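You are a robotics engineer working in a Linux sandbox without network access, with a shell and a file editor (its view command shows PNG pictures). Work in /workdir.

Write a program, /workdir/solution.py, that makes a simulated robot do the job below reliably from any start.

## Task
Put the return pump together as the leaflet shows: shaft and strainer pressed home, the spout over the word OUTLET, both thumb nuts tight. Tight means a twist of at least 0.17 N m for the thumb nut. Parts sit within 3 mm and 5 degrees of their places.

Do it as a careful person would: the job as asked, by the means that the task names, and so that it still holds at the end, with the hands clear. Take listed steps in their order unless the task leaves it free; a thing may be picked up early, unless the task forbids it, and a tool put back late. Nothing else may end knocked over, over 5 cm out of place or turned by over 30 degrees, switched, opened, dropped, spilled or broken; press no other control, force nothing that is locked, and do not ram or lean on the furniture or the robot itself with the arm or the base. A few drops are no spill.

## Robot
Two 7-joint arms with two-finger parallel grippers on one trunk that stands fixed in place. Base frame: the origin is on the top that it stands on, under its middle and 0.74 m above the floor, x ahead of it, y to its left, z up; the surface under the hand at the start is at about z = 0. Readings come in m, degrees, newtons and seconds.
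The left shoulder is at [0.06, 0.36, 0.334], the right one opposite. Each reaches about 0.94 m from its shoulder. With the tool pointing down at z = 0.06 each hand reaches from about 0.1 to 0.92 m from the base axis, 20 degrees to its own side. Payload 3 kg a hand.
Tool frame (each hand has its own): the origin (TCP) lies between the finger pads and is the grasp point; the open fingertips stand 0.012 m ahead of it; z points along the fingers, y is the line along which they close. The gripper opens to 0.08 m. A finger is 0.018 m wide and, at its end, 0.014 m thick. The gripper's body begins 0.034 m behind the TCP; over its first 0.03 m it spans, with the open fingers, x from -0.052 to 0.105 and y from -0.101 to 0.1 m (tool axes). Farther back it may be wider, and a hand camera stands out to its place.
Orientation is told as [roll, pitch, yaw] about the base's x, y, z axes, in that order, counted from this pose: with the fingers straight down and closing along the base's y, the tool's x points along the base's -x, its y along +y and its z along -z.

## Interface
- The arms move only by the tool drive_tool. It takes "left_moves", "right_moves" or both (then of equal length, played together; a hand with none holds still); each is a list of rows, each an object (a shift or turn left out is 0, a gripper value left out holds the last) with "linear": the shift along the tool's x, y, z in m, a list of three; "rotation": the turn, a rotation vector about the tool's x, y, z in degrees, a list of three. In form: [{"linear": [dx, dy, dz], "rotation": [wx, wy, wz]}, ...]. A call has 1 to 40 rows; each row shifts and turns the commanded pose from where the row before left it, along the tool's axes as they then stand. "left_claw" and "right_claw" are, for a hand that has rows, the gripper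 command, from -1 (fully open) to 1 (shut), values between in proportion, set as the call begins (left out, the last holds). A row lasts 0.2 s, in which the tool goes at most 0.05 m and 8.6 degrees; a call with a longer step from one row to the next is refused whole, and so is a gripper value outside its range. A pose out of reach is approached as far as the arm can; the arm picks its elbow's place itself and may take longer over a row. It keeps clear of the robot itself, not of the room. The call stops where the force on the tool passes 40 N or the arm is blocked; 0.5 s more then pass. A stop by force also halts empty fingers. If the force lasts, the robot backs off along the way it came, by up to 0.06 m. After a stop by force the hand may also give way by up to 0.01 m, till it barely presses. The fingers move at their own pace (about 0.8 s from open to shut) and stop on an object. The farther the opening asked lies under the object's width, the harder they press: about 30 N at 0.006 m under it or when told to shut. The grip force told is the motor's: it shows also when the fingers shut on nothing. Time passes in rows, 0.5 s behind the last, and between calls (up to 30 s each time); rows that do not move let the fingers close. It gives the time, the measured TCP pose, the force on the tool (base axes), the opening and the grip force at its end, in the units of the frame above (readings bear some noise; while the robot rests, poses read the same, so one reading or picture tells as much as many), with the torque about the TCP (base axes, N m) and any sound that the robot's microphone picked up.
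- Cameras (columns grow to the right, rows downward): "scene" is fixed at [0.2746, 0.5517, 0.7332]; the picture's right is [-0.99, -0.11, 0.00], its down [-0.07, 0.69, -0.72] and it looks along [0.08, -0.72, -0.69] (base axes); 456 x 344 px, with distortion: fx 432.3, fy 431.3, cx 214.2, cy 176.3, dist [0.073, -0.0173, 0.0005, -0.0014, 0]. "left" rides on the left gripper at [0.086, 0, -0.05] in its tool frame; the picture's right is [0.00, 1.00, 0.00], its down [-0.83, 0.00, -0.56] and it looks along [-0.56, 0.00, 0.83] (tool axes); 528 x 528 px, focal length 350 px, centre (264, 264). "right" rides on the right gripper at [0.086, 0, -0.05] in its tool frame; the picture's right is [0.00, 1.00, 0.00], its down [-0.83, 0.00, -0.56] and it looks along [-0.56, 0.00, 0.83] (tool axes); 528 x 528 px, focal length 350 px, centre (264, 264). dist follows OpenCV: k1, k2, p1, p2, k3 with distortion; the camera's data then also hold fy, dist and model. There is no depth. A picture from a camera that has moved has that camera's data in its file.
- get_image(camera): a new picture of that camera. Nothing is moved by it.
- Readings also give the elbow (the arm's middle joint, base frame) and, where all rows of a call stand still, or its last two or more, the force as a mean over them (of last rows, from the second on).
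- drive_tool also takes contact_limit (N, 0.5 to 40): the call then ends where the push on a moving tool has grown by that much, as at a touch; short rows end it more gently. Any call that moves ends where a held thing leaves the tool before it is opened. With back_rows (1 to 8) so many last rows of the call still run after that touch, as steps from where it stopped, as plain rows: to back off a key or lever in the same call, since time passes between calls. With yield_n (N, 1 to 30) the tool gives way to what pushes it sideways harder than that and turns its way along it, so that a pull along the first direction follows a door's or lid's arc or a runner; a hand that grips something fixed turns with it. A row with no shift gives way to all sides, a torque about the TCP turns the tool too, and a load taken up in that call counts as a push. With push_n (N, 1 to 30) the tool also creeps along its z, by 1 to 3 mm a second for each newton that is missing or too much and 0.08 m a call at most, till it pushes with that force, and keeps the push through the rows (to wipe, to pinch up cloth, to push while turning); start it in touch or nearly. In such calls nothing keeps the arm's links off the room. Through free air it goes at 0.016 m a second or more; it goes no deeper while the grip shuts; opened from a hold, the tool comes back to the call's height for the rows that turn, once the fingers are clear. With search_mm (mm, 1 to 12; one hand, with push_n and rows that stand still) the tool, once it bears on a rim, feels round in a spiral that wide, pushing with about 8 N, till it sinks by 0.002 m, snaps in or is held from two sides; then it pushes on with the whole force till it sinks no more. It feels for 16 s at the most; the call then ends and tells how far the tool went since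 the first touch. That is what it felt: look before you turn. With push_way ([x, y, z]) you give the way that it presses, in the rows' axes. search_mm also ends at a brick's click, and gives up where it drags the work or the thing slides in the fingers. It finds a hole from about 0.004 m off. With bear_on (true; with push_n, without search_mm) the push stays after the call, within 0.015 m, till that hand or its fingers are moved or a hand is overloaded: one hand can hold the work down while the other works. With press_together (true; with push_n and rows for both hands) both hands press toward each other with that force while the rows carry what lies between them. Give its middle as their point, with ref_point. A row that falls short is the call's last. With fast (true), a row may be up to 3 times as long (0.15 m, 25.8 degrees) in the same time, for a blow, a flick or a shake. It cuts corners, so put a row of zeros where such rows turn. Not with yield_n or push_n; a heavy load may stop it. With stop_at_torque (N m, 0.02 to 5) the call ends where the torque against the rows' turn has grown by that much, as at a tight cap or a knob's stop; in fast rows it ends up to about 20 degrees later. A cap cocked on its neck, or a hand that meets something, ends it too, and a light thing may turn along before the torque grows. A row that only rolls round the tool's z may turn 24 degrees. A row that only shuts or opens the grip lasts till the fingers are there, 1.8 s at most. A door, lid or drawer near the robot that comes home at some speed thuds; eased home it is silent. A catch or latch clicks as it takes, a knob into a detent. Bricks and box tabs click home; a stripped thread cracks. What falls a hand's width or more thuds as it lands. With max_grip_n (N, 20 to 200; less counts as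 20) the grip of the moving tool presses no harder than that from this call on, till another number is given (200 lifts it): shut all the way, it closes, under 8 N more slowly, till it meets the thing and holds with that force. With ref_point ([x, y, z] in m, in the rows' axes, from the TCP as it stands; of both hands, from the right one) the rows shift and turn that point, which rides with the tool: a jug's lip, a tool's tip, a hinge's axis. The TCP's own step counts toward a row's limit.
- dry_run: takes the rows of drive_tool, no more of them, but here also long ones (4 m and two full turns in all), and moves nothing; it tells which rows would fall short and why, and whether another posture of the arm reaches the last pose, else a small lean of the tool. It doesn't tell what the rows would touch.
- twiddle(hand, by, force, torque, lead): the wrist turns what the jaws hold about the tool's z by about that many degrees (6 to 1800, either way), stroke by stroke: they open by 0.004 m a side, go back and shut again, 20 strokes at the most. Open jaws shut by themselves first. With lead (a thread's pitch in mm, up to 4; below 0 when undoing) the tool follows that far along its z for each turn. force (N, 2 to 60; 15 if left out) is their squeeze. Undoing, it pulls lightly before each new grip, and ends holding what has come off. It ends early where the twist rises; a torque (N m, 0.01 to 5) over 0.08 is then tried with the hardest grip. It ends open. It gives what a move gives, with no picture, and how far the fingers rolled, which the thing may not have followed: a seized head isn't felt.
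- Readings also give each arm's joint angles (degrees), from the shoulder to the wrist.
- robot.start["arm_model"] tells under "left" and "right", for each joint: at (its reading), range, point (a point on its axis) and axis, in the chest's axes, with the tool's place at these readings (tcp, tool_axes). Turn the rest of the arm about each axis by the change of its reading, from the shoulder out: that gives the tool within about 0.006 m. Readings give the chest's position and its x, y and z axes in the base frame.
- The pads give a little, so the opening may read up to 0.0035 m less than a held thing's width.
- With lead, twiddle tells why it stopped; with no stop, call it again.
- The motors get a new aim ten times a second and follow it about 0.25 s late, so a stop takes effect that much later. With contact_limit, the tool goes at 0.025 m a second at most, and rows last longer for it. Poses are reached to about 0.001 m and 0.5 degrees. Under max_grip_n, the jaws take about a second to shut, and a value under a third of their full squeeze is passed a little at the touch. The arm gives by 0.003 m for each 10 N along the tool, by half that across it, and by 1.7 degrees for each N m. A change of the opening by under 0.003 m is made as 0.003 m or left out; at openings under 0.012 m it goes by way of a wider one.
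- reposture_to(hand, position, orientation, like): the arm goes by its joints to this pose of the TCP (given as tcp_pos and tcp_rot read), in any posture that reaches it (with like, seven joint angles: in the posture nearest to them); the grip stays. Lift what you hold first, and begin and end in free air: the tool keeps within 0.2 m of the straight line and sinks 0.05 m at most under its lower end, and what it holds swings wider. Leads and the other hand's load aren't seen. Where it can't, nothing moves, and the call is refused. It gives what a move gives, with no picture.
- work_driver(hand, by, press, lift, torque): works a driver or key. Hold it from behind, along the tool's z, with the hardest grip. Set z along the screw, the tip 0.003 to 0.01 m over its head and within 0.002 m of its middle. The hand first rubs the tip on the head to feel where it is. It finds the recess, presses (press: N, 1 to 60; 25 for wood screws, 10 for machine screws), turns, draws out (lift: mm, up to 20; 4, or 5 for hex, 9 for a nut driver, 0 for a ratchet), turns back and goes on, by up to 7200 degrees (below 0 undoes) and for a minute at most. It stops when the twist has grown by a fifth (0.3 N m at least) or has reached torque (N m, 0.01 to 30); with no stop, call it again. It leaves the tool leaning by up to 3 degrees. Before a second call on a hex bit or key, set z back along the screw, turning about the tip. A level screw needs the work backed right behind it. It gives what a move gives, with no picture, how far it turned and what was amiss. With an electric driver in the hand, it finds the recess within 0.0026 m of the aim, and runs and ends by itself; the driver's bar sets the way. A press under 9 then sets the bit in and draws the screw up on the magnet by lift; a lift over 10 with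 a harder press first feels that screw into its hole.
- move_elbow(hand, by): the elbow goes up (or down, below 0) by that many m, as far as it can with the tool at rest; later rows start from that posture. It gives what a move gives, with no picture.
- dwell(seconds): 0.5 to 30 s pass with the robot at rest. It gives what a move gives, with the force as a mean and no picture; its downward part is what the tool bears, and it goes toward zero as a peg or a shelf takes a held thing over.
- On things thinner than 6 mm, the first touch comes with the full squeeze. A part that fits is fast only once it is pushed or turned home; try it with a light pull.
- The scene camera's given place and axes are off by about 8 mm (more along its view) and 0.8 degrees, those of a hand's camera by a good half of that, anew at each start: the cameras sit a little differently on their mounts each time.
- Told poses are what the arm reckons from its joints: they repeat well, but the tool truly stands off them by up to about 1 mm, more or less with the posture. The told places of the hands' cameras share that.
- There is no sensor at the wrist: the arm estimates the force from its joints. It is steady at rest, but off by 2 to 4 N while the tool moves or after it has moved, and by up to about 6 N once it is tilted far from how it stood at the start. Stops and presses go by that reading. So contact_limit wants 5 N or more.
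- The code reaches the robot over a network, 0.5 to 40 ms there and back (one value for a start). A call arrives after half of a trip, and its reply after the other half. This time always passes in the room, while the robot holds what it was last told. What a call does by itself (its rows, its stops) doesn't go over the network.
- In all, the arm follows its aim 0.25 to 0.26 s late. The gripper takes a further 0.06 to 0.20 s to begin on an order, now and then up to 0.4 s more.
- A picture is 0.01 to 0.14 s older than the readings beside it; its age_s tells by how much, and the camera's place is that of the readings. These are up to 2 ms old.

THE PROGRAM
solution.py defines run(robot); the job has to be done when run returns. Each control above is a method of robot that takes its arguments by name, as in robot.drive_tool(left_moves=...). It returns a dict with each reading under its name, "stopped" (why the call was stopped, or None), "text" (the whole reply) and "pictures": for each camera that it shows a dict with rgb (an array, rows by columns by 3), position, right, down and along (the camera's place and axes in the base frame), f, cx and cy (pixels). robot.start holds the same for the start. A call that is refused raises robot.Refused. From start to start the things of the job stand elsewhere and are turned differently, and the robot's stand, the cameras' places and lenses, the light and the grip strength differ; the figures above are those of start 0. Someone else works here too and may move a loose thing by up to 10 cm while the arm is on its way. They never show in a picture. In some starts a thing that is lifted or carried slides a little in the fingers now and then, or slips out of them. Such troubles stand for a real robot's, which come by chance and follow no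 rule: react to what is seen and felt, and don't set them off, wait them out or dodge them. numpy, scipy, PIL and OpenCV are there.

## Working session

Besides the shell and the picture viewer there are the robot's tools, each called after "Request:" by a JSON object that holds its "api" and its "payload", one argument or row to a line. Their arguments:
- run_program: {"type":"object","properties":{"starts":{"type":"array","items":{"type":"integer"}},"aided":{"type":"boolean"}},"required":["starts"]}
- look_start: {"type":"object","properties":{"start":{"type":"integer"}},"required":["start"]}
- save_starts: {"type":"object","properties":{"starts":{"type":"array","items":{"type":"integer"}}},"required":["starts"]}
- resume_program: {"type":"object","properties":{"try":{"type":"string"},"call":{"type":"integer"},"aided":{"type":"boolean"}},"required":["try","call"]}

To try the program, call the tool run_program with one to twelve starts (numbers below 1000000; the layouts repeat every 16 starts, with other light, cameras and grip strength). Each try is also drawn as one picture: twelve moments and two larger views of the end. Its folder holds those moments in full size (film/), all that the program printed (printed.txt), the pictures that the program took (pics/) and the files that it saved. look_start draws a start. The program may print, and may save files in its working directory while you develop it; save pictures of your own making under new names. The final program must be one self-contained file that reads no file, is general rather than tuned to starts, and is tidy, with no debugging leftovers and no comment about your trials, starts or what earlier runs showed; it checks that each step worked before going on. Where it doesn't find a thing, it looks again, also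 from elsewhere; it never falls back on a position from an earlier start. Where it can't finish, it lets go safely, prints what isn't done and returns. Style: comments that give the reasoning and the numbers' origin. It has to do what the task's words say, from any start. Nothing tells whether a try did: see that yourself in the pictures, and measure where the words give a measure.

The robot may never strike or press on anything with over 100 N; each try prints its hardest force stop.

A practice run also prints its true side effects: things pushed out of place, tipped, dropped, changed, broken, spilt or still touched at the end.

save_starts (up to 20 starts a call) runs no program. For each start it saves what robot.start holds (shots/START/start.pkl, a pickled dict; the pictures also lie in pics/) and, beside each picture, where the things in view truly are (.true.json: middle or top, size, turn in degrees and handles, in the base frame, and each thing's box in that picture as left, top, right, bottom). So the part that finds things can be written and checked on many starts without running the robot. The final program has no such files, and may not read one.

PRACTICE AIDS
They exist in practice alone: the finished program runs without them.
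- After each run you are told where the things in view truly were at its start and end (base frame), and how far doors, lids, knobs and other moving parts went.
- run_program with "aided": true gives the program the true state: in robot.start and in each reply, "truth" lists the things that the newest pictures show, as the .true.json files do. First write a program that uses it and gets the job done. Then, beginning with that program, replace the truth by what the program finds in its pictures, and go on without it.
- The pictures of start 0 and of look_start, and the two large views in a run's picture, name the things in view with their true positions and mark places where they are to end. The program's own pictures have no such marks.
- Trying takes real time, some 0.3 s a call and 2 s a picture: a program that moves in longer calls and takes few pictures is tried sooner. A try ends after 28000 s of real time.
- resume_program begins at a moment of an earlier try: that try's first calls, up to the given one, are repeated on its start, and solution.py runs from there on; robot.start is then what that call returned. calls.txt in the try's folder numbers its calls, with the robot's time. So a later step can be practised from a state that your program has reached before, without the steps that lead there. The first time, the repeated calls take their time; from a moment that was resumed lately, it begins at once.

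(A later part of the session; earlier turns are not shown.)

```bash
cd /workdir && cat src/h_look.py
```

```text
# ------------------------------------------------------------------ finding everything
# What of the robot itself could be taken for a part: the trunk, and the plates under the arms.
ROBOT_BLOCKERS = [box_skin(low, high, 1) for low, high in (
    ((-0.065, -0.052, 0), (0.045, 0.052, 0.08)), ((-0.135, -0.035, 0.07), (0.075, 0.035, 0.115)),
    ((-0.14, -0.022, 0.1), (0.01, 0.022, 0.5)),
    ((-0.1, 0.26, 0), (0.085, 0.46, 0.02)), ((-0.1, -0.46, 0), (0.085, -0.26, 0.02)))]
SPHERE = unit(np.array([n for n in itertools.product((-1, 0, 1), repeat=3) if any(n)], float))
BENCH = (-0.05, -0.75), (0.7, 0.75)  # as far as the hands can work
# Views of the left hand that cover its half of the bench from 0.5 m: place, azimuths and elevation.
ANY_AZIMUTH = range(0, 360, 30)
SURVEY = [((0.2, 0.62), ANY_AZIMUTH, 90), ((0.32, 0.38), ANY_AZIMUTH, 90), ((0.5, 0.15), (-30, 0, 30), 62),
          ((0.34, 0.1), ANY_AZIMUTH, 90), ((0.14, -0.12), (180,), 75)]
# True things score 0.7 to 1 in settle(); other things of their colour mostly stay under this.
PLAIN = 0.55


class Watcher(Planner):
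    """Knows where the things are, and looks again where they no longer are."""

    def __init__(self, robot):
        super().__init__(robot)
        self.mounts = {hand: Mount() for hand in HANDS}
        self.body = Thing("pump body", BODY, (BLACK, 70, 80, 90))
        self.holder = Thing("holder", HOLDER, (WOOD, 10, 80, 100))
        self.parts = pump_parts()
        self.shaft, self.impeller, self.ring, self.cover, *self.nuts, self.strainer = self.parts
        self.leaflet = None
        # Until the leaflet is found, it may stand anywhere ahead.
        self.obstacles["leaflet"] = [Convex.box(pose(), (0.3, -0.6, 0), (0.8, 0.6, 0.27))]

    def picture(self, hand):
        picture = self.call("get_image", camera=hand)["pictures"][hand]
        limbs = [apply(self.tool(other(hand)), points)
                 for points in HAND_BOXES + np.split(finger_skin(self.gap(other(hand))), 2)]
        for arm, shown in ((hand, BALL_LINK <= 3), (other(hand), ~BALL_IS_HAND)):
            centres = self.arms[arm].balls(self.joints(arm))[0]
            limbs += [centre + 1.05 * radius * SPHERE for centre, radius in zip(centres[shown], BALL_RADIUS[shown])]
        return View(picture, self.mounts[hand], self.tool(hand), self.gap(hand), limbs)

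    def look(self, target, distance, directions, hands=HANDS):
        """A picture of a point from the handiest of some (azimuth, elevation) directions; None if there is none."""
        options = []
        for hand, (azimuth, elevation) in itertools.product(hands, directions):
            tool = viewpoint(target, distance, azimuth, elevation)
            if self.hand_room(tool, OPEN) > 0.02:
                options.append((*self.best_posture(hand, [tool]), hand, tool))
        for cost, joints, hand, tool in sorted(options, key=lambda option: option[0])[:3]:
            if cost < 6:
                try:
                    self.make_way(hand, tool[:3, 3])
                    self.travel(hand, joints)
                except Trouble:
                    continue
                self.fingers(hand, OPEN)
                return self.picture(hand)
        return None

    def note(self, thing, where):
        thing.where = where
        self.obstacles.pop(thing.name, None)
        if where is not None:
            self.obstacles[thing.name], thing.last_seen = hull(thing.shape, where), thing.middle

    def blockers(self, *but):
        """Corner points of everything else that is known, which may hide a thing or be taken for it."""
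        known = [thing.corners for thing in [self.body, self.holder] + self.parts
                 if thing.where is not None and thing not in but]
        return known + ROBOT_BLOCKERS + ([] if self.leaflet is None else [apply(self.leaflet, LEAFLET_CORNERS)])

    # -- the first look round

    def survey(self, turned=0):
        views = []
        for hand, side in zip(HANDS, (1, -1)):
            for (x, y), azimuths, elevation in SURVEY:
                target = np.r_[turn(EZ, turned)[:2, :2] @ (0.04, 0) + (x - 0.04, side * y), 0]
                views.append(self.look(target, 0.52, [(azimuth, elevation) for azimuth in azimuths], [hand]))
        return [view for view in views if view]

    def find_leaflet(self, views):
        """It is large, so coarse pictures do; it faces the robot, give or take 45 degrees."""
        views = [view.coarse(4) for view in views]
        guesses = [pose((0.56, 0, 0), turn(EZ, yaw)) for yaw in range(-135, -44, 5)]
        where = best_match(LEAFLET, guesses, views, [view.free() for view in views], (0.18, 0.42), 0.012)
        where, support = fit(LEAFLET, where, views, [0.02, 0.02, MM, 0, 0, 5], reaches=(4, 3, 2))
        if support > 0.5:
            self.leaflet = where
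            # Widened by the 10 mm that this fit may be off.
            corners = LEAFLET_CORNERS + np.sign(LEAFLET_CORNERS) * 0.01
            self.obstacles["leaflet"] = [Convex.around(where, corners, [(0, -0.267, 0.142), (0, 0.267, 0.055)])]

    def find_body(self, views):
        """The body, and each camera's mount from how the body looks in its different views."""
        found = search(self.body, [view.coarse(3) for view in views], *BENCH, self.blockers(self.body))
        if not found or found[0][1] < 0.35:
            raise Trouble("the pump body was not found")
        self.note(self.body, found[0][0])
        for hand in HANDS:
            own = [view for view in views if view.mount is self.mounts[hand]]
            self.calibrate(hand, own, (9, 7, 5, 4, 3, 2))
            # Views from all round separate the camera's offset from the body's place.
            for side in (45, 135, 225, 315):
                view = self.look(apply(self.body.where, EZ * 0.07), 0.21,
                                 itertools.product((side - 30, side, side + 30), (55, 70)), [hand])
                own += [view] if view else []
                views += [view] if view else []
            self.calibrate(hand, own, (9, 7, 5, 4, 3, 2, 2))
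            self.mounts[hand].known = True
        where, support = fit(BODY, self.body.where, views, [2 * MM] * 3 + [0, 0, 1], self.blockers(self.body))
        if support < 0.5:
            raise Trouble("the pictures of the pump body do not agree")
        self.note(self.body, self.outlet_side(where, views))

    def calibrate(self, hand, views, reaches):
        where, _ = fit(BODY, self.body.where, views, [5 * MM, 5 * MM, 1 * MM, 0, 0, 2], self.blockers(self.body),
                       reaches, mount=self.mounts[hand])
        self.note(self.body, where)

    def outlet_side(self, where, views):
        """Turn the body's frame so that the white lettering on its black deck is on the -y side."""
        word = grid((-0.014, -0.0375), (0.014, -0.0325), 0.5 * MM).reshape(-1, 3) + EZ * DECK * MM
        frames = where, where @ pose(axes=turn(EZ, 180))
        mottled = np.zeros(2)
        for view in views:
            pixels = view.project(np.array([apply(frame, word) for frame in frames]))
            if view.sample(view.free(), pixels).min() > 0:
                mottled += view.sample(view.log, pixels).mean(2).std(1)
        if mottled.max() < 2 * mottled.min() or mottled.max() == 0:
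            raise Trouble("the word OUTLET was not found")
        return frames[mottled.argmax()]

    def look_round(self):
        for hand in HANDS:
            self.glide(hand, shifted(self.tool(hand), EZ * max(0, 0.42 - self.tool(hand)[2, 3])))
        views = self.survey()
        self.find_leaflet(views)
        self.find_body(views)
        # Plain colours first: what is known is masked, and cannot be taken for the white nuts.
        for part in [self.shaft, self.ring, self.cover, self.impeller, self.strainer] + self.nuts:
            self.spot(part, views, *BENCH)

    # -- loose parts

    def spot_holder(self, views, low, high):
        """The board alone looks much the same from both ends; the shaft and the ring tell them apart."""
        blockers = self.blockers(self.holder, self.shaft, self.ring)
        found = search(self.holder, views, np.array(low) - 0.06, np.array(high) + 0.06, blockers)
        if not found or found[0][1] < PLAIN:
            return
        ends = [found[0][0] @ pose(axes=turn(EZ, yaw)) for yaw in (0, 180)]
        if self.holder.where is not None and self.shaft.placed:
            return self.note(self.holder, min(ends, key=lambda end: apart(end, self.holder.where)[1]))
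        laden = joined((HOLDER, pose()), (SHAFT_END, SHAFT_ON_HOLDER), (RING, RING_ON_HOLDER))
        fits = [rated_fit(laden, end, views, [2 * MM, 2 * MM, MM, 0, 0, 2], blockers) for end in ends]
        self.note(self.holder, max(fits, key=lambda pair: pair[1])[0])

    def refit(self, part, where, views):
        """A part's pose and score from a good guess. The shaft may stand in its holder's socket."""
        blockers = self.blockers(part, *([self.holder, self.ring] if part in (self.shaft, self.ring) else []))
        if part is self.shaft and where[2, 2] > 0.9:
            return rated_fit(SHAFT_END, where, views, [2 * MM, 2 * MM, 0.3 * MM, 0, 0, 0], blockers)
        return settle(part, where, views, blockers)

    def spot(self, part, views, low, high):
        """Search a rectangle of the bench for a part, and note where it is; False if it does not show."""
        found, beside = [], [part]
        if part in (self.shaft, self.ring):
            beside += [self.holder, self.ring]
            self.spot_holder(views, low, high)
            if self.holder.where is not None:
                place = SHAFT_ON_HOLDER if part is self.shaft else RING_ON_HOLDER
                found = [self.refit(part, self.holder.where @ place, views)]
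        if not found or found[0][1] < PLAIN:
            found = search(part, views, low, high, self.blockers(*beside))
        if not found or found[0][1] < PLAIN:
            return False
        where = found[0][0]
        if part is self.ring and self.holder.where is not None:
            where[:3, :3] = self.holder.where[:3, :3]  # so that some grips fit between the rails
        if part is self.strainer:
            where = slots_last(where, views)
        self.note(part, where)
        return True

    def find(self, part):
        """Look for a part: from above and from the sides of where it last was, then all over the bench."""
        self.note(part, None)
        views, near = [], part.last_seen
        if near is not None:
            for distance, azimuths, elevations in ((0.38, ANY_AZIMUTH, (90, 75)), (0.3, range(0, 180, 30), (70, 55)),
                                                   (0.3, range(180, 360, 30), (70, 55))):
                view = self.look(np.r_[near[:2], 0], distance, itertools.product(azimuths, elevations))
                views += [view] if view else []
                if view and self.spot(part, views, near[:2] - 0.25, near[:2] + 0.25):
                    return
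        if not self.spot(part, self.survey(turned=self.random.uniform(0, 360)), *BENCH):
            raise Trouble(f"the {part.name} was not found")

    def still_there(self, part, view):
        """Refine a part's pose from close by; if it has been moved, search round there and say False."""
        where, score = self.refit(part, part.where, [view])
        shift, twist = apart(where, part.where)
        # Right where it is expected, less is needed to believe in it.
        if score > (0.35 if shift < 3 * MM else PLAIN) and shift < 8 * MM and twist < 15:
            self.note(part, where)
            return True
        if not self.spot(part, [view], part.middle[:2] - 0.13, part.middle[:2] + 0.13):
            self.note(part, None)
        return False

    def neighbours_moved(self, part, view):
        """Other parts near this one may have been moved too, and the hand is to keep clear of them."""
        moved = False
        for neighbour in self.parts:
            if neighbour is part or neighbour.placed or neighbour.where is None:
                continue
            middle = neighbour.middle
            shown = view.sample(view.free(self.blockers(neighbour, self.holder)), view.project(neighbour.corners))
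            if shown.min() > 0 and self.refit(neighbour, neighbour.where, [view])[1] < 0.35:
                self.spot(neighbour, [view], middle[:2] - 0.12, middle[:2] + 0.12)
                moved |= length(neighbour.middle - middle) > 8 * MM
        return moved

    # -- the pump as it grows

    def assembly(self, *but):
        """The body with the parts that are on it, in the body's frame."""
        return joined((BODY, pose()), *[(part.shape, inverse(self.body.where) @ part.where)
                                        for part in self.parts if part.placed and part not in but])

    def seen_body(self, views, blockers=(), but=()):
        """The body's pose as these pictures have it, with the arm's own error in this posture taken out."""
        where, _ = fit(self.assembly(*but), self.body.where, views, [1.2 * MM, 1.2 * MM, 0.6 * MM, 0, 0, 0.4],
                       [], (5, 4, 3, 2, 2), masks=[view.free(blockers) for view in views])
        return where

    def seen_on_pump(self, part, views, guess, spread):
        """Fit a part that is on the pump, from a guess in the body's frame; gives its pose there, and its score."""
        body = self.seen_body(views, [apply(self.body.where @ guess, part.shape.corners)] * (part is not self.ring),
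                              [part])
        shape = part.shape.among(self.assembly(part), inverse(guess))
        where, score = rated_fit(shape, body @ guess, views, spread)
        return inverse(body) @ where, score
```

```bash
cd /workdir && cat src/i_carry.py src/j_fit.py src/k_screw.py; cat dev/x5.py dev/dlib.py
```

```text
# ------------------------------------------------------------------ taking, carrying and putting down
TOUCH = 7.0  # N; the force reading itself wanders by up to 4 N while the tool moves


class Carrier(Watcher):
    def __init__(self, robot):
        super().__init__(robot)
        self.carried = None  # the plan of the part that is in a hand

    def holds(self, part, plan):
        """The pads give by up to 3.5 mm; a part taken askew may also have twisted to a narrower side."""
        return (0.35 if plan.is_relay else 0.7) * part.width < self.gap(plan.hand) < plan.width + 4 * MM

    def reach(self, part):
        """Bring a hand to just before a grip, with a plan that suits where its own camera sees the part."""
        for _ in range(8):
            if part.where is None:
                self.find(part)
            plan = self.choose(part, self.body.where @ part.seat(part.released))
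            if plan is None:
                self.note(part, None)
                raise Trouble("no grip on it is in reach")
            hand = plan.hand
            self.go(hand, self.way_to_grip(part.where @ plan.held))
            self.fingers(hand, OPEN)
            view = self.picture(hand)
            if not self.still_there(part, view) or self.neighbours_moved(part, view):
                continue
            way = self.way_to_grip(part.where @ plan.held)
            if not self.in_reach(hand, *way):
                self.setbacks.append((hand, way[-1]))
                continue
            self.glide(hand, *way[:2], opening=plan.opening)
            if self.still_there(part, self.picture(hand)):
                return plan
            self.withdraw(hand)
        raise Trouble("it was not where the hand came to take it")

    def take(self, part):
        plan = self.reach(part)
        hand, tool = plan.hand, part.where @ plan.held
        self.line(hand, self.way_to_grip(tool)[1], tool, step=3 * MM, contact_limit=TOUCH + 3)
        if apart(self.tool(hand), tool)[0] < 3 * MM:
            self.fingers(hand, 0)
        if not self.holds(part, plan) or self.gap(hand) > plan.opening - 3 * MM:
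            self.setbacks.append((hand, tool))
            self.fingers(hand, plan.opening)
            raise Trouble("the fingers did not get hold of it")
        self.carried, self.load[hand] = plan, apply(inverse(plan.held), part.shape.corners[::3])
        self.note(part, None)
        # First straight up, out of the shaft's socket.
        self.glide(hand, shifted(tool, EZ * (0.025 if part is self.shaft else 0.01)), step=4 * MM)
        self.withdraw(hand)
        return plan

    def withdraw(self, hand, skip=(), rise=0.0):
        """Into free air: straight up if there is room for that, else back along the fingers first."""
        start, ways = self.commanded(hand), []
        for corner in (start, start @ pose((0, 0, -STAND_OFF))):
            lowest = apply(corner, np.vstack([finger_skin(OPEN), HAND_SKIN, self.load[hand]]))[:, 2].min()
            ways.append([corner, shifted(corner, EZ * max(TRAVEL_FLOOR - lowest, start[2, 3] + rise - corner[2, 3], 0))])
        rooms = [min(self.hand_room(between(a, b, share), self.gap(hand), skip)
                     for a, b in ((start, way[0]), way) for share in (0.4, 0.7, 1)) for way in ways]
        way = ways[1] if rooms[0] < 2 * MM and rooms[1] > rooms[0] + MM else ways[0]
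        if apart(start, way[-1])[0] > MM:
            self.glide(hand, *way, step=0.012)

    def carry(self, part, plan):
        """To free air above the plan's target."""
        way = self.way_to_target(part, plan.held, plan.target)
        self.go(plan.hand, way)
        if not self.in_reach(plan.hand, *way):
            self.setbacks.append((plan.hand, way[-1]))
            raise Trouble("the arm cannot bring it down there")
        self.glide(plan.hand, way[0])
        if not self.holds(part, plan):
            raise Trouble("it has left the fingers")

    def let_go(self, part, plan):
        """Take the load off the arm first, or it would spring on as the fingers open."""
        hand = plan.hand
        self.line(hand, self.tool(hand), step=MM)
        self.fingers(hand, max(self.gap(hand) + 0.011, 0.0125) if part is not self.ring else 0.0125)
        self.carried, self.load[hand] = None, NO_LOAD
        self.note(part, self.tool(hand) @ inverse(plan.held))
        self.withdraw(hand, [part.name], rise=STAND_OFF)

    def set_down(self, part, plan):
        self.carry(part, plan)
        tool = plan.target @ plan.held
        # It may have slid down in the fingers, so the last 20 mm are felt for.
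        self.glide(plan.hand, shifted(tool, EZ * 0.02), step=0.012)
        self.line(plan.hand, shifted(tool, -EZ * MM), step=1.5 * MM, contact_limit=TOUCH)
        self.let_go(part, plan)
        self.note(part, plan.target)
        self.still_there(part, self.picture(plan.hand))

    def recover(self, part):
        """After trouble: a part that is still held is put down, and both hands go up into free air."""
        plan = self.carried
        if plan and self.holds(part, plan):
            self.withdraw(plan.hand, rise=0.02)
            self.costs, best = {}, Plan(np.inf)
            for place, (lean, _) in itertools.product(self.free_places(part, self.tool(plan.hand)[:3, 3], 4), part.rests):
                rests = [part.resting(place, yaw, lean) for yaw in range(0, 360, 30)]
                best = self.plan_target(part, plan, rests, best)
            if best.hand is None:
                raise Trouble("there is no place to put it down")
            self.carried = best
            return self.set_down(part, best)
        if plan:
            part.last_seen = self.tool(plan.hand)[:3, 3]
            self.carried, self.load[plan.hand] = None, NO_LOAD
        for hand in HANDS:
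            self.withdraw(hand, [part.name])


# ------------------------------------------------------------------ fitting a part to the pump
FIRM = 32.0  # N; push fits take up to 25 N, and the robot stops at 40 N
SIDEWAYS_GIVE = 0.15 * MM  # per N, as the arm itself gives across the tool


class Fitter(Carrier):
    def __init__(self, robot):
        super().__init__(robot)
        self.pump = None  # the body's pose, as the working hand's camera has it

    def over_seat(self, part, plan, level):
        """The tool pose that has the held part on its seat's axis, with its lower end at a level."""
        spin = self.body.where[:3, :3].T @ plan.target[:3, :3]
        return self.pump @ part.seat(level) @ pose(axes=spin) @ plan.held

    def level(self, plan):
        return (inverse(self.pump) @ self.tool(plan.hand) @ inverse(plan.held))[2, 3]

    def seen_in_hand(self, part, plan, views):
        """Between flat pads a part can only slide along them and swing about their closing line."""
        tool = self.tool(plan.hand)
        shape = part.shape.among(self.assembly(), plan.held @ inverse(tool) @ self.body.where)
        slides = grid((-0.012, -0.012), (0.012, 0.012), 1.5 * MM).reshape(-1, 3)[:, [0, 2, 1]] @ tool[:3, :3].T
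        swings = np.arange(-20, 21, 5)
        guesses = [tool @ pose(axes=turn(EY, swing)) @ inverse(plan.held) for swing in swings]
        small = [view.coarse(2) for view in views]
        masks = [view.free(within=length(view.eye[:3, 3] - tool[:3, 3]) + 0.02) for view in small]
        scores = np.array([match(part.shape, guess, small, masks, slides)[0] for guess in guesses])
        swing, slide = np.unravel_index((scores - 6 * length(slides) - np.abs(swings[:, None]) / 300).argmax(), scores.shape)
        spread = [2.5 * MM, 0.5 * MM, 2.5 * MM, 1, 5, 1.5]
        kept, moved = [rated_fit(shape, guess, views, spread, axes=tool[:3, :3])
                       for guess in (tool @ inverse(plan.held), shifted(guesses[swing], slides[slide]))]
        return moved if moved[1] > kept[1] + 0.03 else kept

    def take_aim(self, part, plan, from_aside):
        """Part and pump are seen in the same pictures, so that the errors of arm and camera drop out."""
        hand = plan.hand
        views = [self.picture(hand)]
        if not self.holds(part, plan):
            raise Trouble("it has left the fingers")
        middle = apply(self.tool(hand) @ inverse(plan.held), part.shape.middle)
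        self.pump = self.seen_body(views, [apply(self.tool(hand) @ inverse(plan.held), part.shape.corners)])
        if from_aside:
            # The hand's own camera sees a swing about the closing line end on; the other one sees it from the side.
            across = heading(self.tool(hand)[:3, 1])
            directions = itertools.product([across + side + skew for side in (0, 180) for skew in (-45, -25, 25, 45)],
                                           (15, 30))
            view = self.look(middle - EZ * 0.02, 0.21, directions, [other(hand)])
            if view:
                body = self.seen_body([view], [apply(self.tool(hand) @ inverse(plan.held), part.shape.corners)])
                view.told = self.pump @ inverse(body) @ view.told
                views.append(view)
        where, score = self.seen_in_hand(part, plan, views)
        if score > 0.3:
            plan.held = inverse(where) @ self.tool(hand)
        return score

    def enter(self, part, plan, feel):
        """Lower a part until it is plainly in; gives the force reading in free air, or None if it stands on a rim."""
        hand = plan.hand
        self.glide(hand, self.over_seat(part, plan, max(part.meets, COLLAR_TOP * MM) + 6 * MM), step=4 * MM)
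        self.glide(hand, self.over_seat(part, plan, part.meets + 4 * MM), step=4 * MM, rest=3)
        free = self.force(hand)
        goal = part.entered - 3 * MM * (part is not self.ring)
        self.line(hand, self.over_seat(part, plan, goal), step=MM, contact_limit=TOUCH, rest=3)
        if feel and self.level(plan) > part.entered and part is not self.ring:
            self.drive(hand, [STILL], push_n=8, push_way=(-self.tool(hand)[2, :3]).tolist(), search_mm=4)
        self.drive(hand, [STILL] * 3)
        return free if self.level(plan) < part.entered + 2 * MM * (part is self.ring) else None

    def press(self, part, plan, free):
        """Push on in short steps, giving way sideways, until it snaps in or the force rises over its friction."""
        hand, heard, friction = plan.hand, len(self.sounds), 0.0
        for _ in range(50):
            force, left = self.force(hand) - free, self.level(plan) - part.released
            if left > 4 * MM:
                friction = max(friction, force[2])
            limit = FIRM if part.snaps or left > 4 * MM else min(FIRM, friction + 5)
            if force[2] > limit or left < (-4 * MM if part.snaps else 0) or (part.snaps and "snap" in self.sounds[heard:]):
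                break
            sideways = force * (1, 1, 0)
            give = unit(sideways) * np.clip(length(sideways) - 2, 0, 6) * SIDEWAYS_GIVE
            # The arm gives by 1 mm for every 4 to 5 N, so a stride that meets a stop adds that much force.
            stride = np.clip(min(left - 5 * MM, (38 - force[2]) / 5 * MM), MM, 5 * MM)
            self.line(hand, shifted(self.commanded(hand), give - EZ * stride), step=MM, rest=3)
        return self.level(plan) < part.released + 2 * MM

    def mount(self, part, plan):
        hand = plan.hand
        self.carry(part, plan)
        for attempt in range(4):
            if attempt == 0:
                self.take_aim(part, plan, False)
            self.glide(hand, self.over_seat(part, plan, max(part.meets, COLLAR_TOP * MM) + 12 * MM), step=6 * MM)
            if self.take_aim(part, plan, True) < 0.3:
                continue
            free = self.enter(part, plan, feel=attempt > 0)
            if free is not None and (part is self.ring or self.press(part, plan, free)):
                return self.let_go(part, plan)
            self.glide(hand, shifted(self.tool(hand), EZ * max(0, part.meets + 6 * MM - self.level(plan))), step=3 * MM)
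        self.setbacks.append((hand, plan.target @ plan.held))
        raise Trouble("it does not go onto its seat")

    def confirm(self, part, hand, level):
        """See that a part sits at a level on its seat; in doubt, from two more sides."""
        guess = part.seat(level)
        views = [self.picture(hand)]
        for azimuths in (range(0, 180, 30), range(180, 360, 30), None):
            where, score = self.seen_on_pump(part, views, guess, [1.5 * MM, 1.5 * MM, 2 * MM, 2, 2, 2 * (not part.is_round)])
            shift = length(apply(where, part.shape.middle) - apply(guess, part.shape.middle))
            if score > 0.4 and shift < 2.5 * MM and angle_between(where[:3, 2], EZ) < 5:
                part.placed = True
                return self.note(part, self.body.where @ guess)
            if azimuths:
                view = self.look(apply(self.body.where @ guess, part.shape.corners[-1] * EZ), 0.17,
                                 itertools.product(azimuths, (40, 55)))
                views += [view] if view else []
        self.note(part, None)
        raise Trouble("it does not show on its seat")

    def fit_part(self, part):
        for _ in range(10):
            try:
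                plan = self.take(part)
                if plan.is_relay:
                    self.set_down(part, plan)
                    continue
                self.mount(part, plan)
                return self.confirm(part, plan.hand, part.released if part in self.nuts else part.seated)
            except Trouble as trouble:
                print(f"{part.name}: {trouble}; trying again")
                self.recover(part)
        raise Trouble(f"the {part.name} could not be fitted")


# ------------------------------------------------------------------ the thumb nuts
PITCH = 1.0 * MM  # from how far a nut sinks with each turn
# The fingers close across the line of the studs; rolled further than this they would meet the cover's intake.
SWING = 50


class Screwer(Fitter):
    def reach_nut(self, nut):
        """Bring open fingers down round a nut's head, and give the hand."""
        options = []
        for hand, spin in itertools.product(HANDS, (0, 180)):
            held = grip(32 * MM, 0, spin)
            rolls = [nut.where @ held @ pose(axes=turn(EZ, roll)) for roll in (-SWING, 0, SWING, 0)]
            way = [shifted(rolls[-1], EZ * STAND_OFF)] + rolls
            options.append((self.best_posture(hand, way)[0], hand, held, way))
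        _, hand, held, way = min(options, key=lambda option: option[0])
        self.go(hand, way)
        self.glide(hand, way[0], opening=0.036)
        seat = inverse(self.body.where) @ nut.where
        tool = self.seen_body([self.picture(hand)]) @ seat @ held
        self.line(hand, shifted(tool, EZ * STAND_OFF), tool, step=4 * MM, contact_limit=TOUCH + 3)
        if apart(self.tool(hand), tool)[0] > 3 * MM:
            raise Trouble(f"the fingers met something beside the {nut.name}")
        self.line(hand, tool)
        return hand

    def roll(self, hand, degrees, step, **options):
        """Turn about the fingers, sinking as the thread does when they are shut."""
        count = int(np.ceil(abs(degrees) / step))
        row = {"linear": [0, 0, 0], "rotation": [0, 0, degrees / count]}
        return self.drive(hand, [row] * count, **options)

    def run_down(self, nut, level):
        """Spin a nut down its stud, stroke by stroke, until its lower end is at a level."""
        hand = self.reach_nut(nut)
        middle, start = self.commanded(hand), nut.where[2, 3]
        strokes = int(round((start - level) / PITCH * 360 / (2 * SWING)))
        for k in range(strokes):
            self.line(hand, shifted(middle, -EZ * (start - level) * k / strokes) @ pose(axes=turn(EZ, -SWING)))
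            self.fingers(hand, 0)
            self.roll(hand, 2 * SWING, 20)
            self.fingers(hand, 0.034)
        self.line(hand, shifted(middle, -EZ * (start - level)))
        self.withdraw(hand, [nut.name], rise=STAND_OFF)
        self.confirm(nut, hand, level)


class D(Dev,Screwer): pass
def run(robot):
    m=D(robot)
    try:
        m.look_round(); m.checkpoint('look')
        for k,p in enumerate(m.parts[:6]):
            m.fit_part(p); m.checkpoint(str(k))
            if p in m.nuts: m.run_down(p,0.0935); m.checkpoint(f'{k}d')
        print('done')
    except Exception as e: m.log(traceback.format_exc()); print('FAILED',repr(e))
    finally: m.dump()
# ---- dev wrappers
import pickle,time,os,traceback
np.set_printoptions(suppress=True,linewidth=190,precision=4)
def mmv(v): return (np.asarray(v)*1000).round(1)
class Dev:
    n=0; true=(); tag=''
    def log(s,*a):
        with open('log.txt','a') as f: print(s.n,round(s.now['time']),*a,file=f)
    def call(s,control,**a):
        try: r=super().call(control,**a)
        except Trouble as e: s.log('REFUSED',control,str(e)[:150]); raise
        s.n+=1
        if 'truth' in r and control=='get_image': s.true=r['truth']
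        if control=='drive_tool':
            h='left' if 'left_moves' in a else 'right'
            if r['stopped'] or 'heard' in r or 'push_n' in a or s.tag: s.log('   ',s.tag,h,mmv(s.tool(h)[:3,3]),'F',s.now.get(h+'_mean force') if h+'_mean force' in r else ('inst',s.now[h+'_force']),'gap',s.gap(h),(r['stopped'] or '')[:90],r.get('heard',''),r['text'][-300:].replace('\n','|') if 'push_n' in a else '')
        elif control=='reposture_to' and r['stopped']: s.log('   repost',r['stopped'])
        return r
    def picture(s,hand):
        v=super().picture(hand); s.shots=getattr(s,'shots',[])
        s.shots.append((hand,s.now['pictures'][hand],{k:x for k,x in s.now.items() if k not in('pictures','arm_model','text')},s.n)); return v
    def dump(s): pickle.dump(s.shots,open('shots.pkl','wb')); pickle.dump(getattr(s,'events',[]),open('events.pkl','wb'))
    def event(s,*a): s.events=getattr(s,'events',[])+[(s.n,len(s.shots))+copy.deepcopy(a)]
    def vs(s,part,where):
        c=apply(where,part.shape.middle)
        T=[t for t in s.true if part.name.split()[-1] in t['name']]
        if not T: return f'est {mmv(c)} no truth'
        t=min(T,key=lambda t:length(c-t['centre']))
        return f"est {mmv(c)} tilt {angle_between(where[:3,2],EZ):.1f} | true-est {mmv(t['centre']-c)} tilt {t['tilt']} z {t['foot_top_z']}"
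    def choose(s,part,seat):
        p=super().choose(part,seat); s.log('PLAN',part.name,mmv(part.middle),p and (round(p.cost,1),p.hand,'tilt',round(angle_between(p.held[:3,2],-EZ)),'camera up' if (p.target@p.held)[2,0]>0 else 'camera down','w',round(p.width*1000),'relay' if p.is_relay else '',mmv(p.target[:3,3]))); return p
    def refit(s,part,where,views):
        w,sc=super().refit(part,where,views); s.log('  refit',part.name,round(sc,2),s.vs(part,w),'shot',len(s.shots)-1); s.event('refit',part.name,where,w); return w,sc
    def spot(s,part,views,lo,hi):
        r=super().spot(part,views,lo,hi); s.log('  spot',part.name,r and s.vs(part,part.where)); return r
    def seen_in_hand(s,part,plan,views):
        if len(views)>1:
            w,sc=super().seen_in_hand(part,plan,views[:1]); s.log('  inhand own',round(sc,2),s.vs(part,w))
        w,sc=super().seen_in_hand(part,plan,views); prior=s.tool(plan.hand)@inverse(plan.held); R=s.tool(plan.hand)[:3,:3]
        s.log('  inhand',len(views),round(sc,2),s.vs(part,w),'moved(tool)',mmv((w-prior)[:3,3]@R),(rotvec(w[:3,:3]@prior[:3,:3].T)@R).round(1),'pump',mmv((s.pump-s.body.where)[:3,3]),'shot',len(s.shots)-1)
        s.event('inhand',part.name,prior,w,len(views),s.pump); return w,sc
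    def seen_on_pump(s,part,views,guess,spread):
        w,sc=super().seen_on_pump(part,views,guess,spread); s.log('  onpump',part.name,len(views),round(sc,2),mmv((w-guess)[:3,3]),s.vs(part,s.body.where@w),'shot',len(s.shots)-1); s.event('onpump',part.name,guess,w); return w,sc
    def enter(s,part,plan,feel):
        s.tag='enter'
        try: r=super().enter(part,plan,feel)
        finally: s.tag=''
        s.log('  ENTER',r is not None,'level',mmv(s.level(plan)),'off',mmv((s.tool(plan.hand)-s.over_seat(part,plan,s.level(plan)))[:2,3])); return r
    def press(s,part,plan,free):
        s.tag='press'
        try: r=super().press(part,plan,free)
        finally: s.tag=''
        s.log('  PRESS',r,'level',mmv(s.level(plan))); return r
    def recover(s,part): s.log('RECOVER',traceback.format_exc().strip().split('\n')[-1]); return super().recover(part)
    def checkpoint(s,name):
        s.log('CHECKPOINT',name,'cpu',round(time.process_time()))
        pickle.dump(dict(things=[(t.where,t.last_seen,getattr(t,'placed',0)) for t in [s.body,s.holder]+s.parts],leaflet=s.leaflet,obs=[(p.normals,p.offsets,p.top) for p in s.obstacles['leaflet']],mounts={h:s.mounts[h].error for h in HANDS}),open(f'cp_{name}.pkl','wb')); s.dump()
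    def restore(s,f):
        c=pickle.load(open(f,'rb')); s.shots=[]
        for t,(w,l,p) in zip([s.body,s.holder]+s.parts,c['things']): s.note(t,w); t.last_seen=l; t.placed=p
        s.leaflet=c['leaflet']; s.obstacles['leaflet']=[Convex(pose(),*o) for o in c['obs']]
        for h in HANDS: s.mounts[h].error=c['mounts'][h]; s.mounts[h].known=True
class Resumed:
    def __init__(s,robot): s.r=robot; s.start={**pickle.load(open('/workdir/shots/0/start.pkl','rb')),**robot.start}
    def __getattr__(s,k): return getattr(s.r,k)
```

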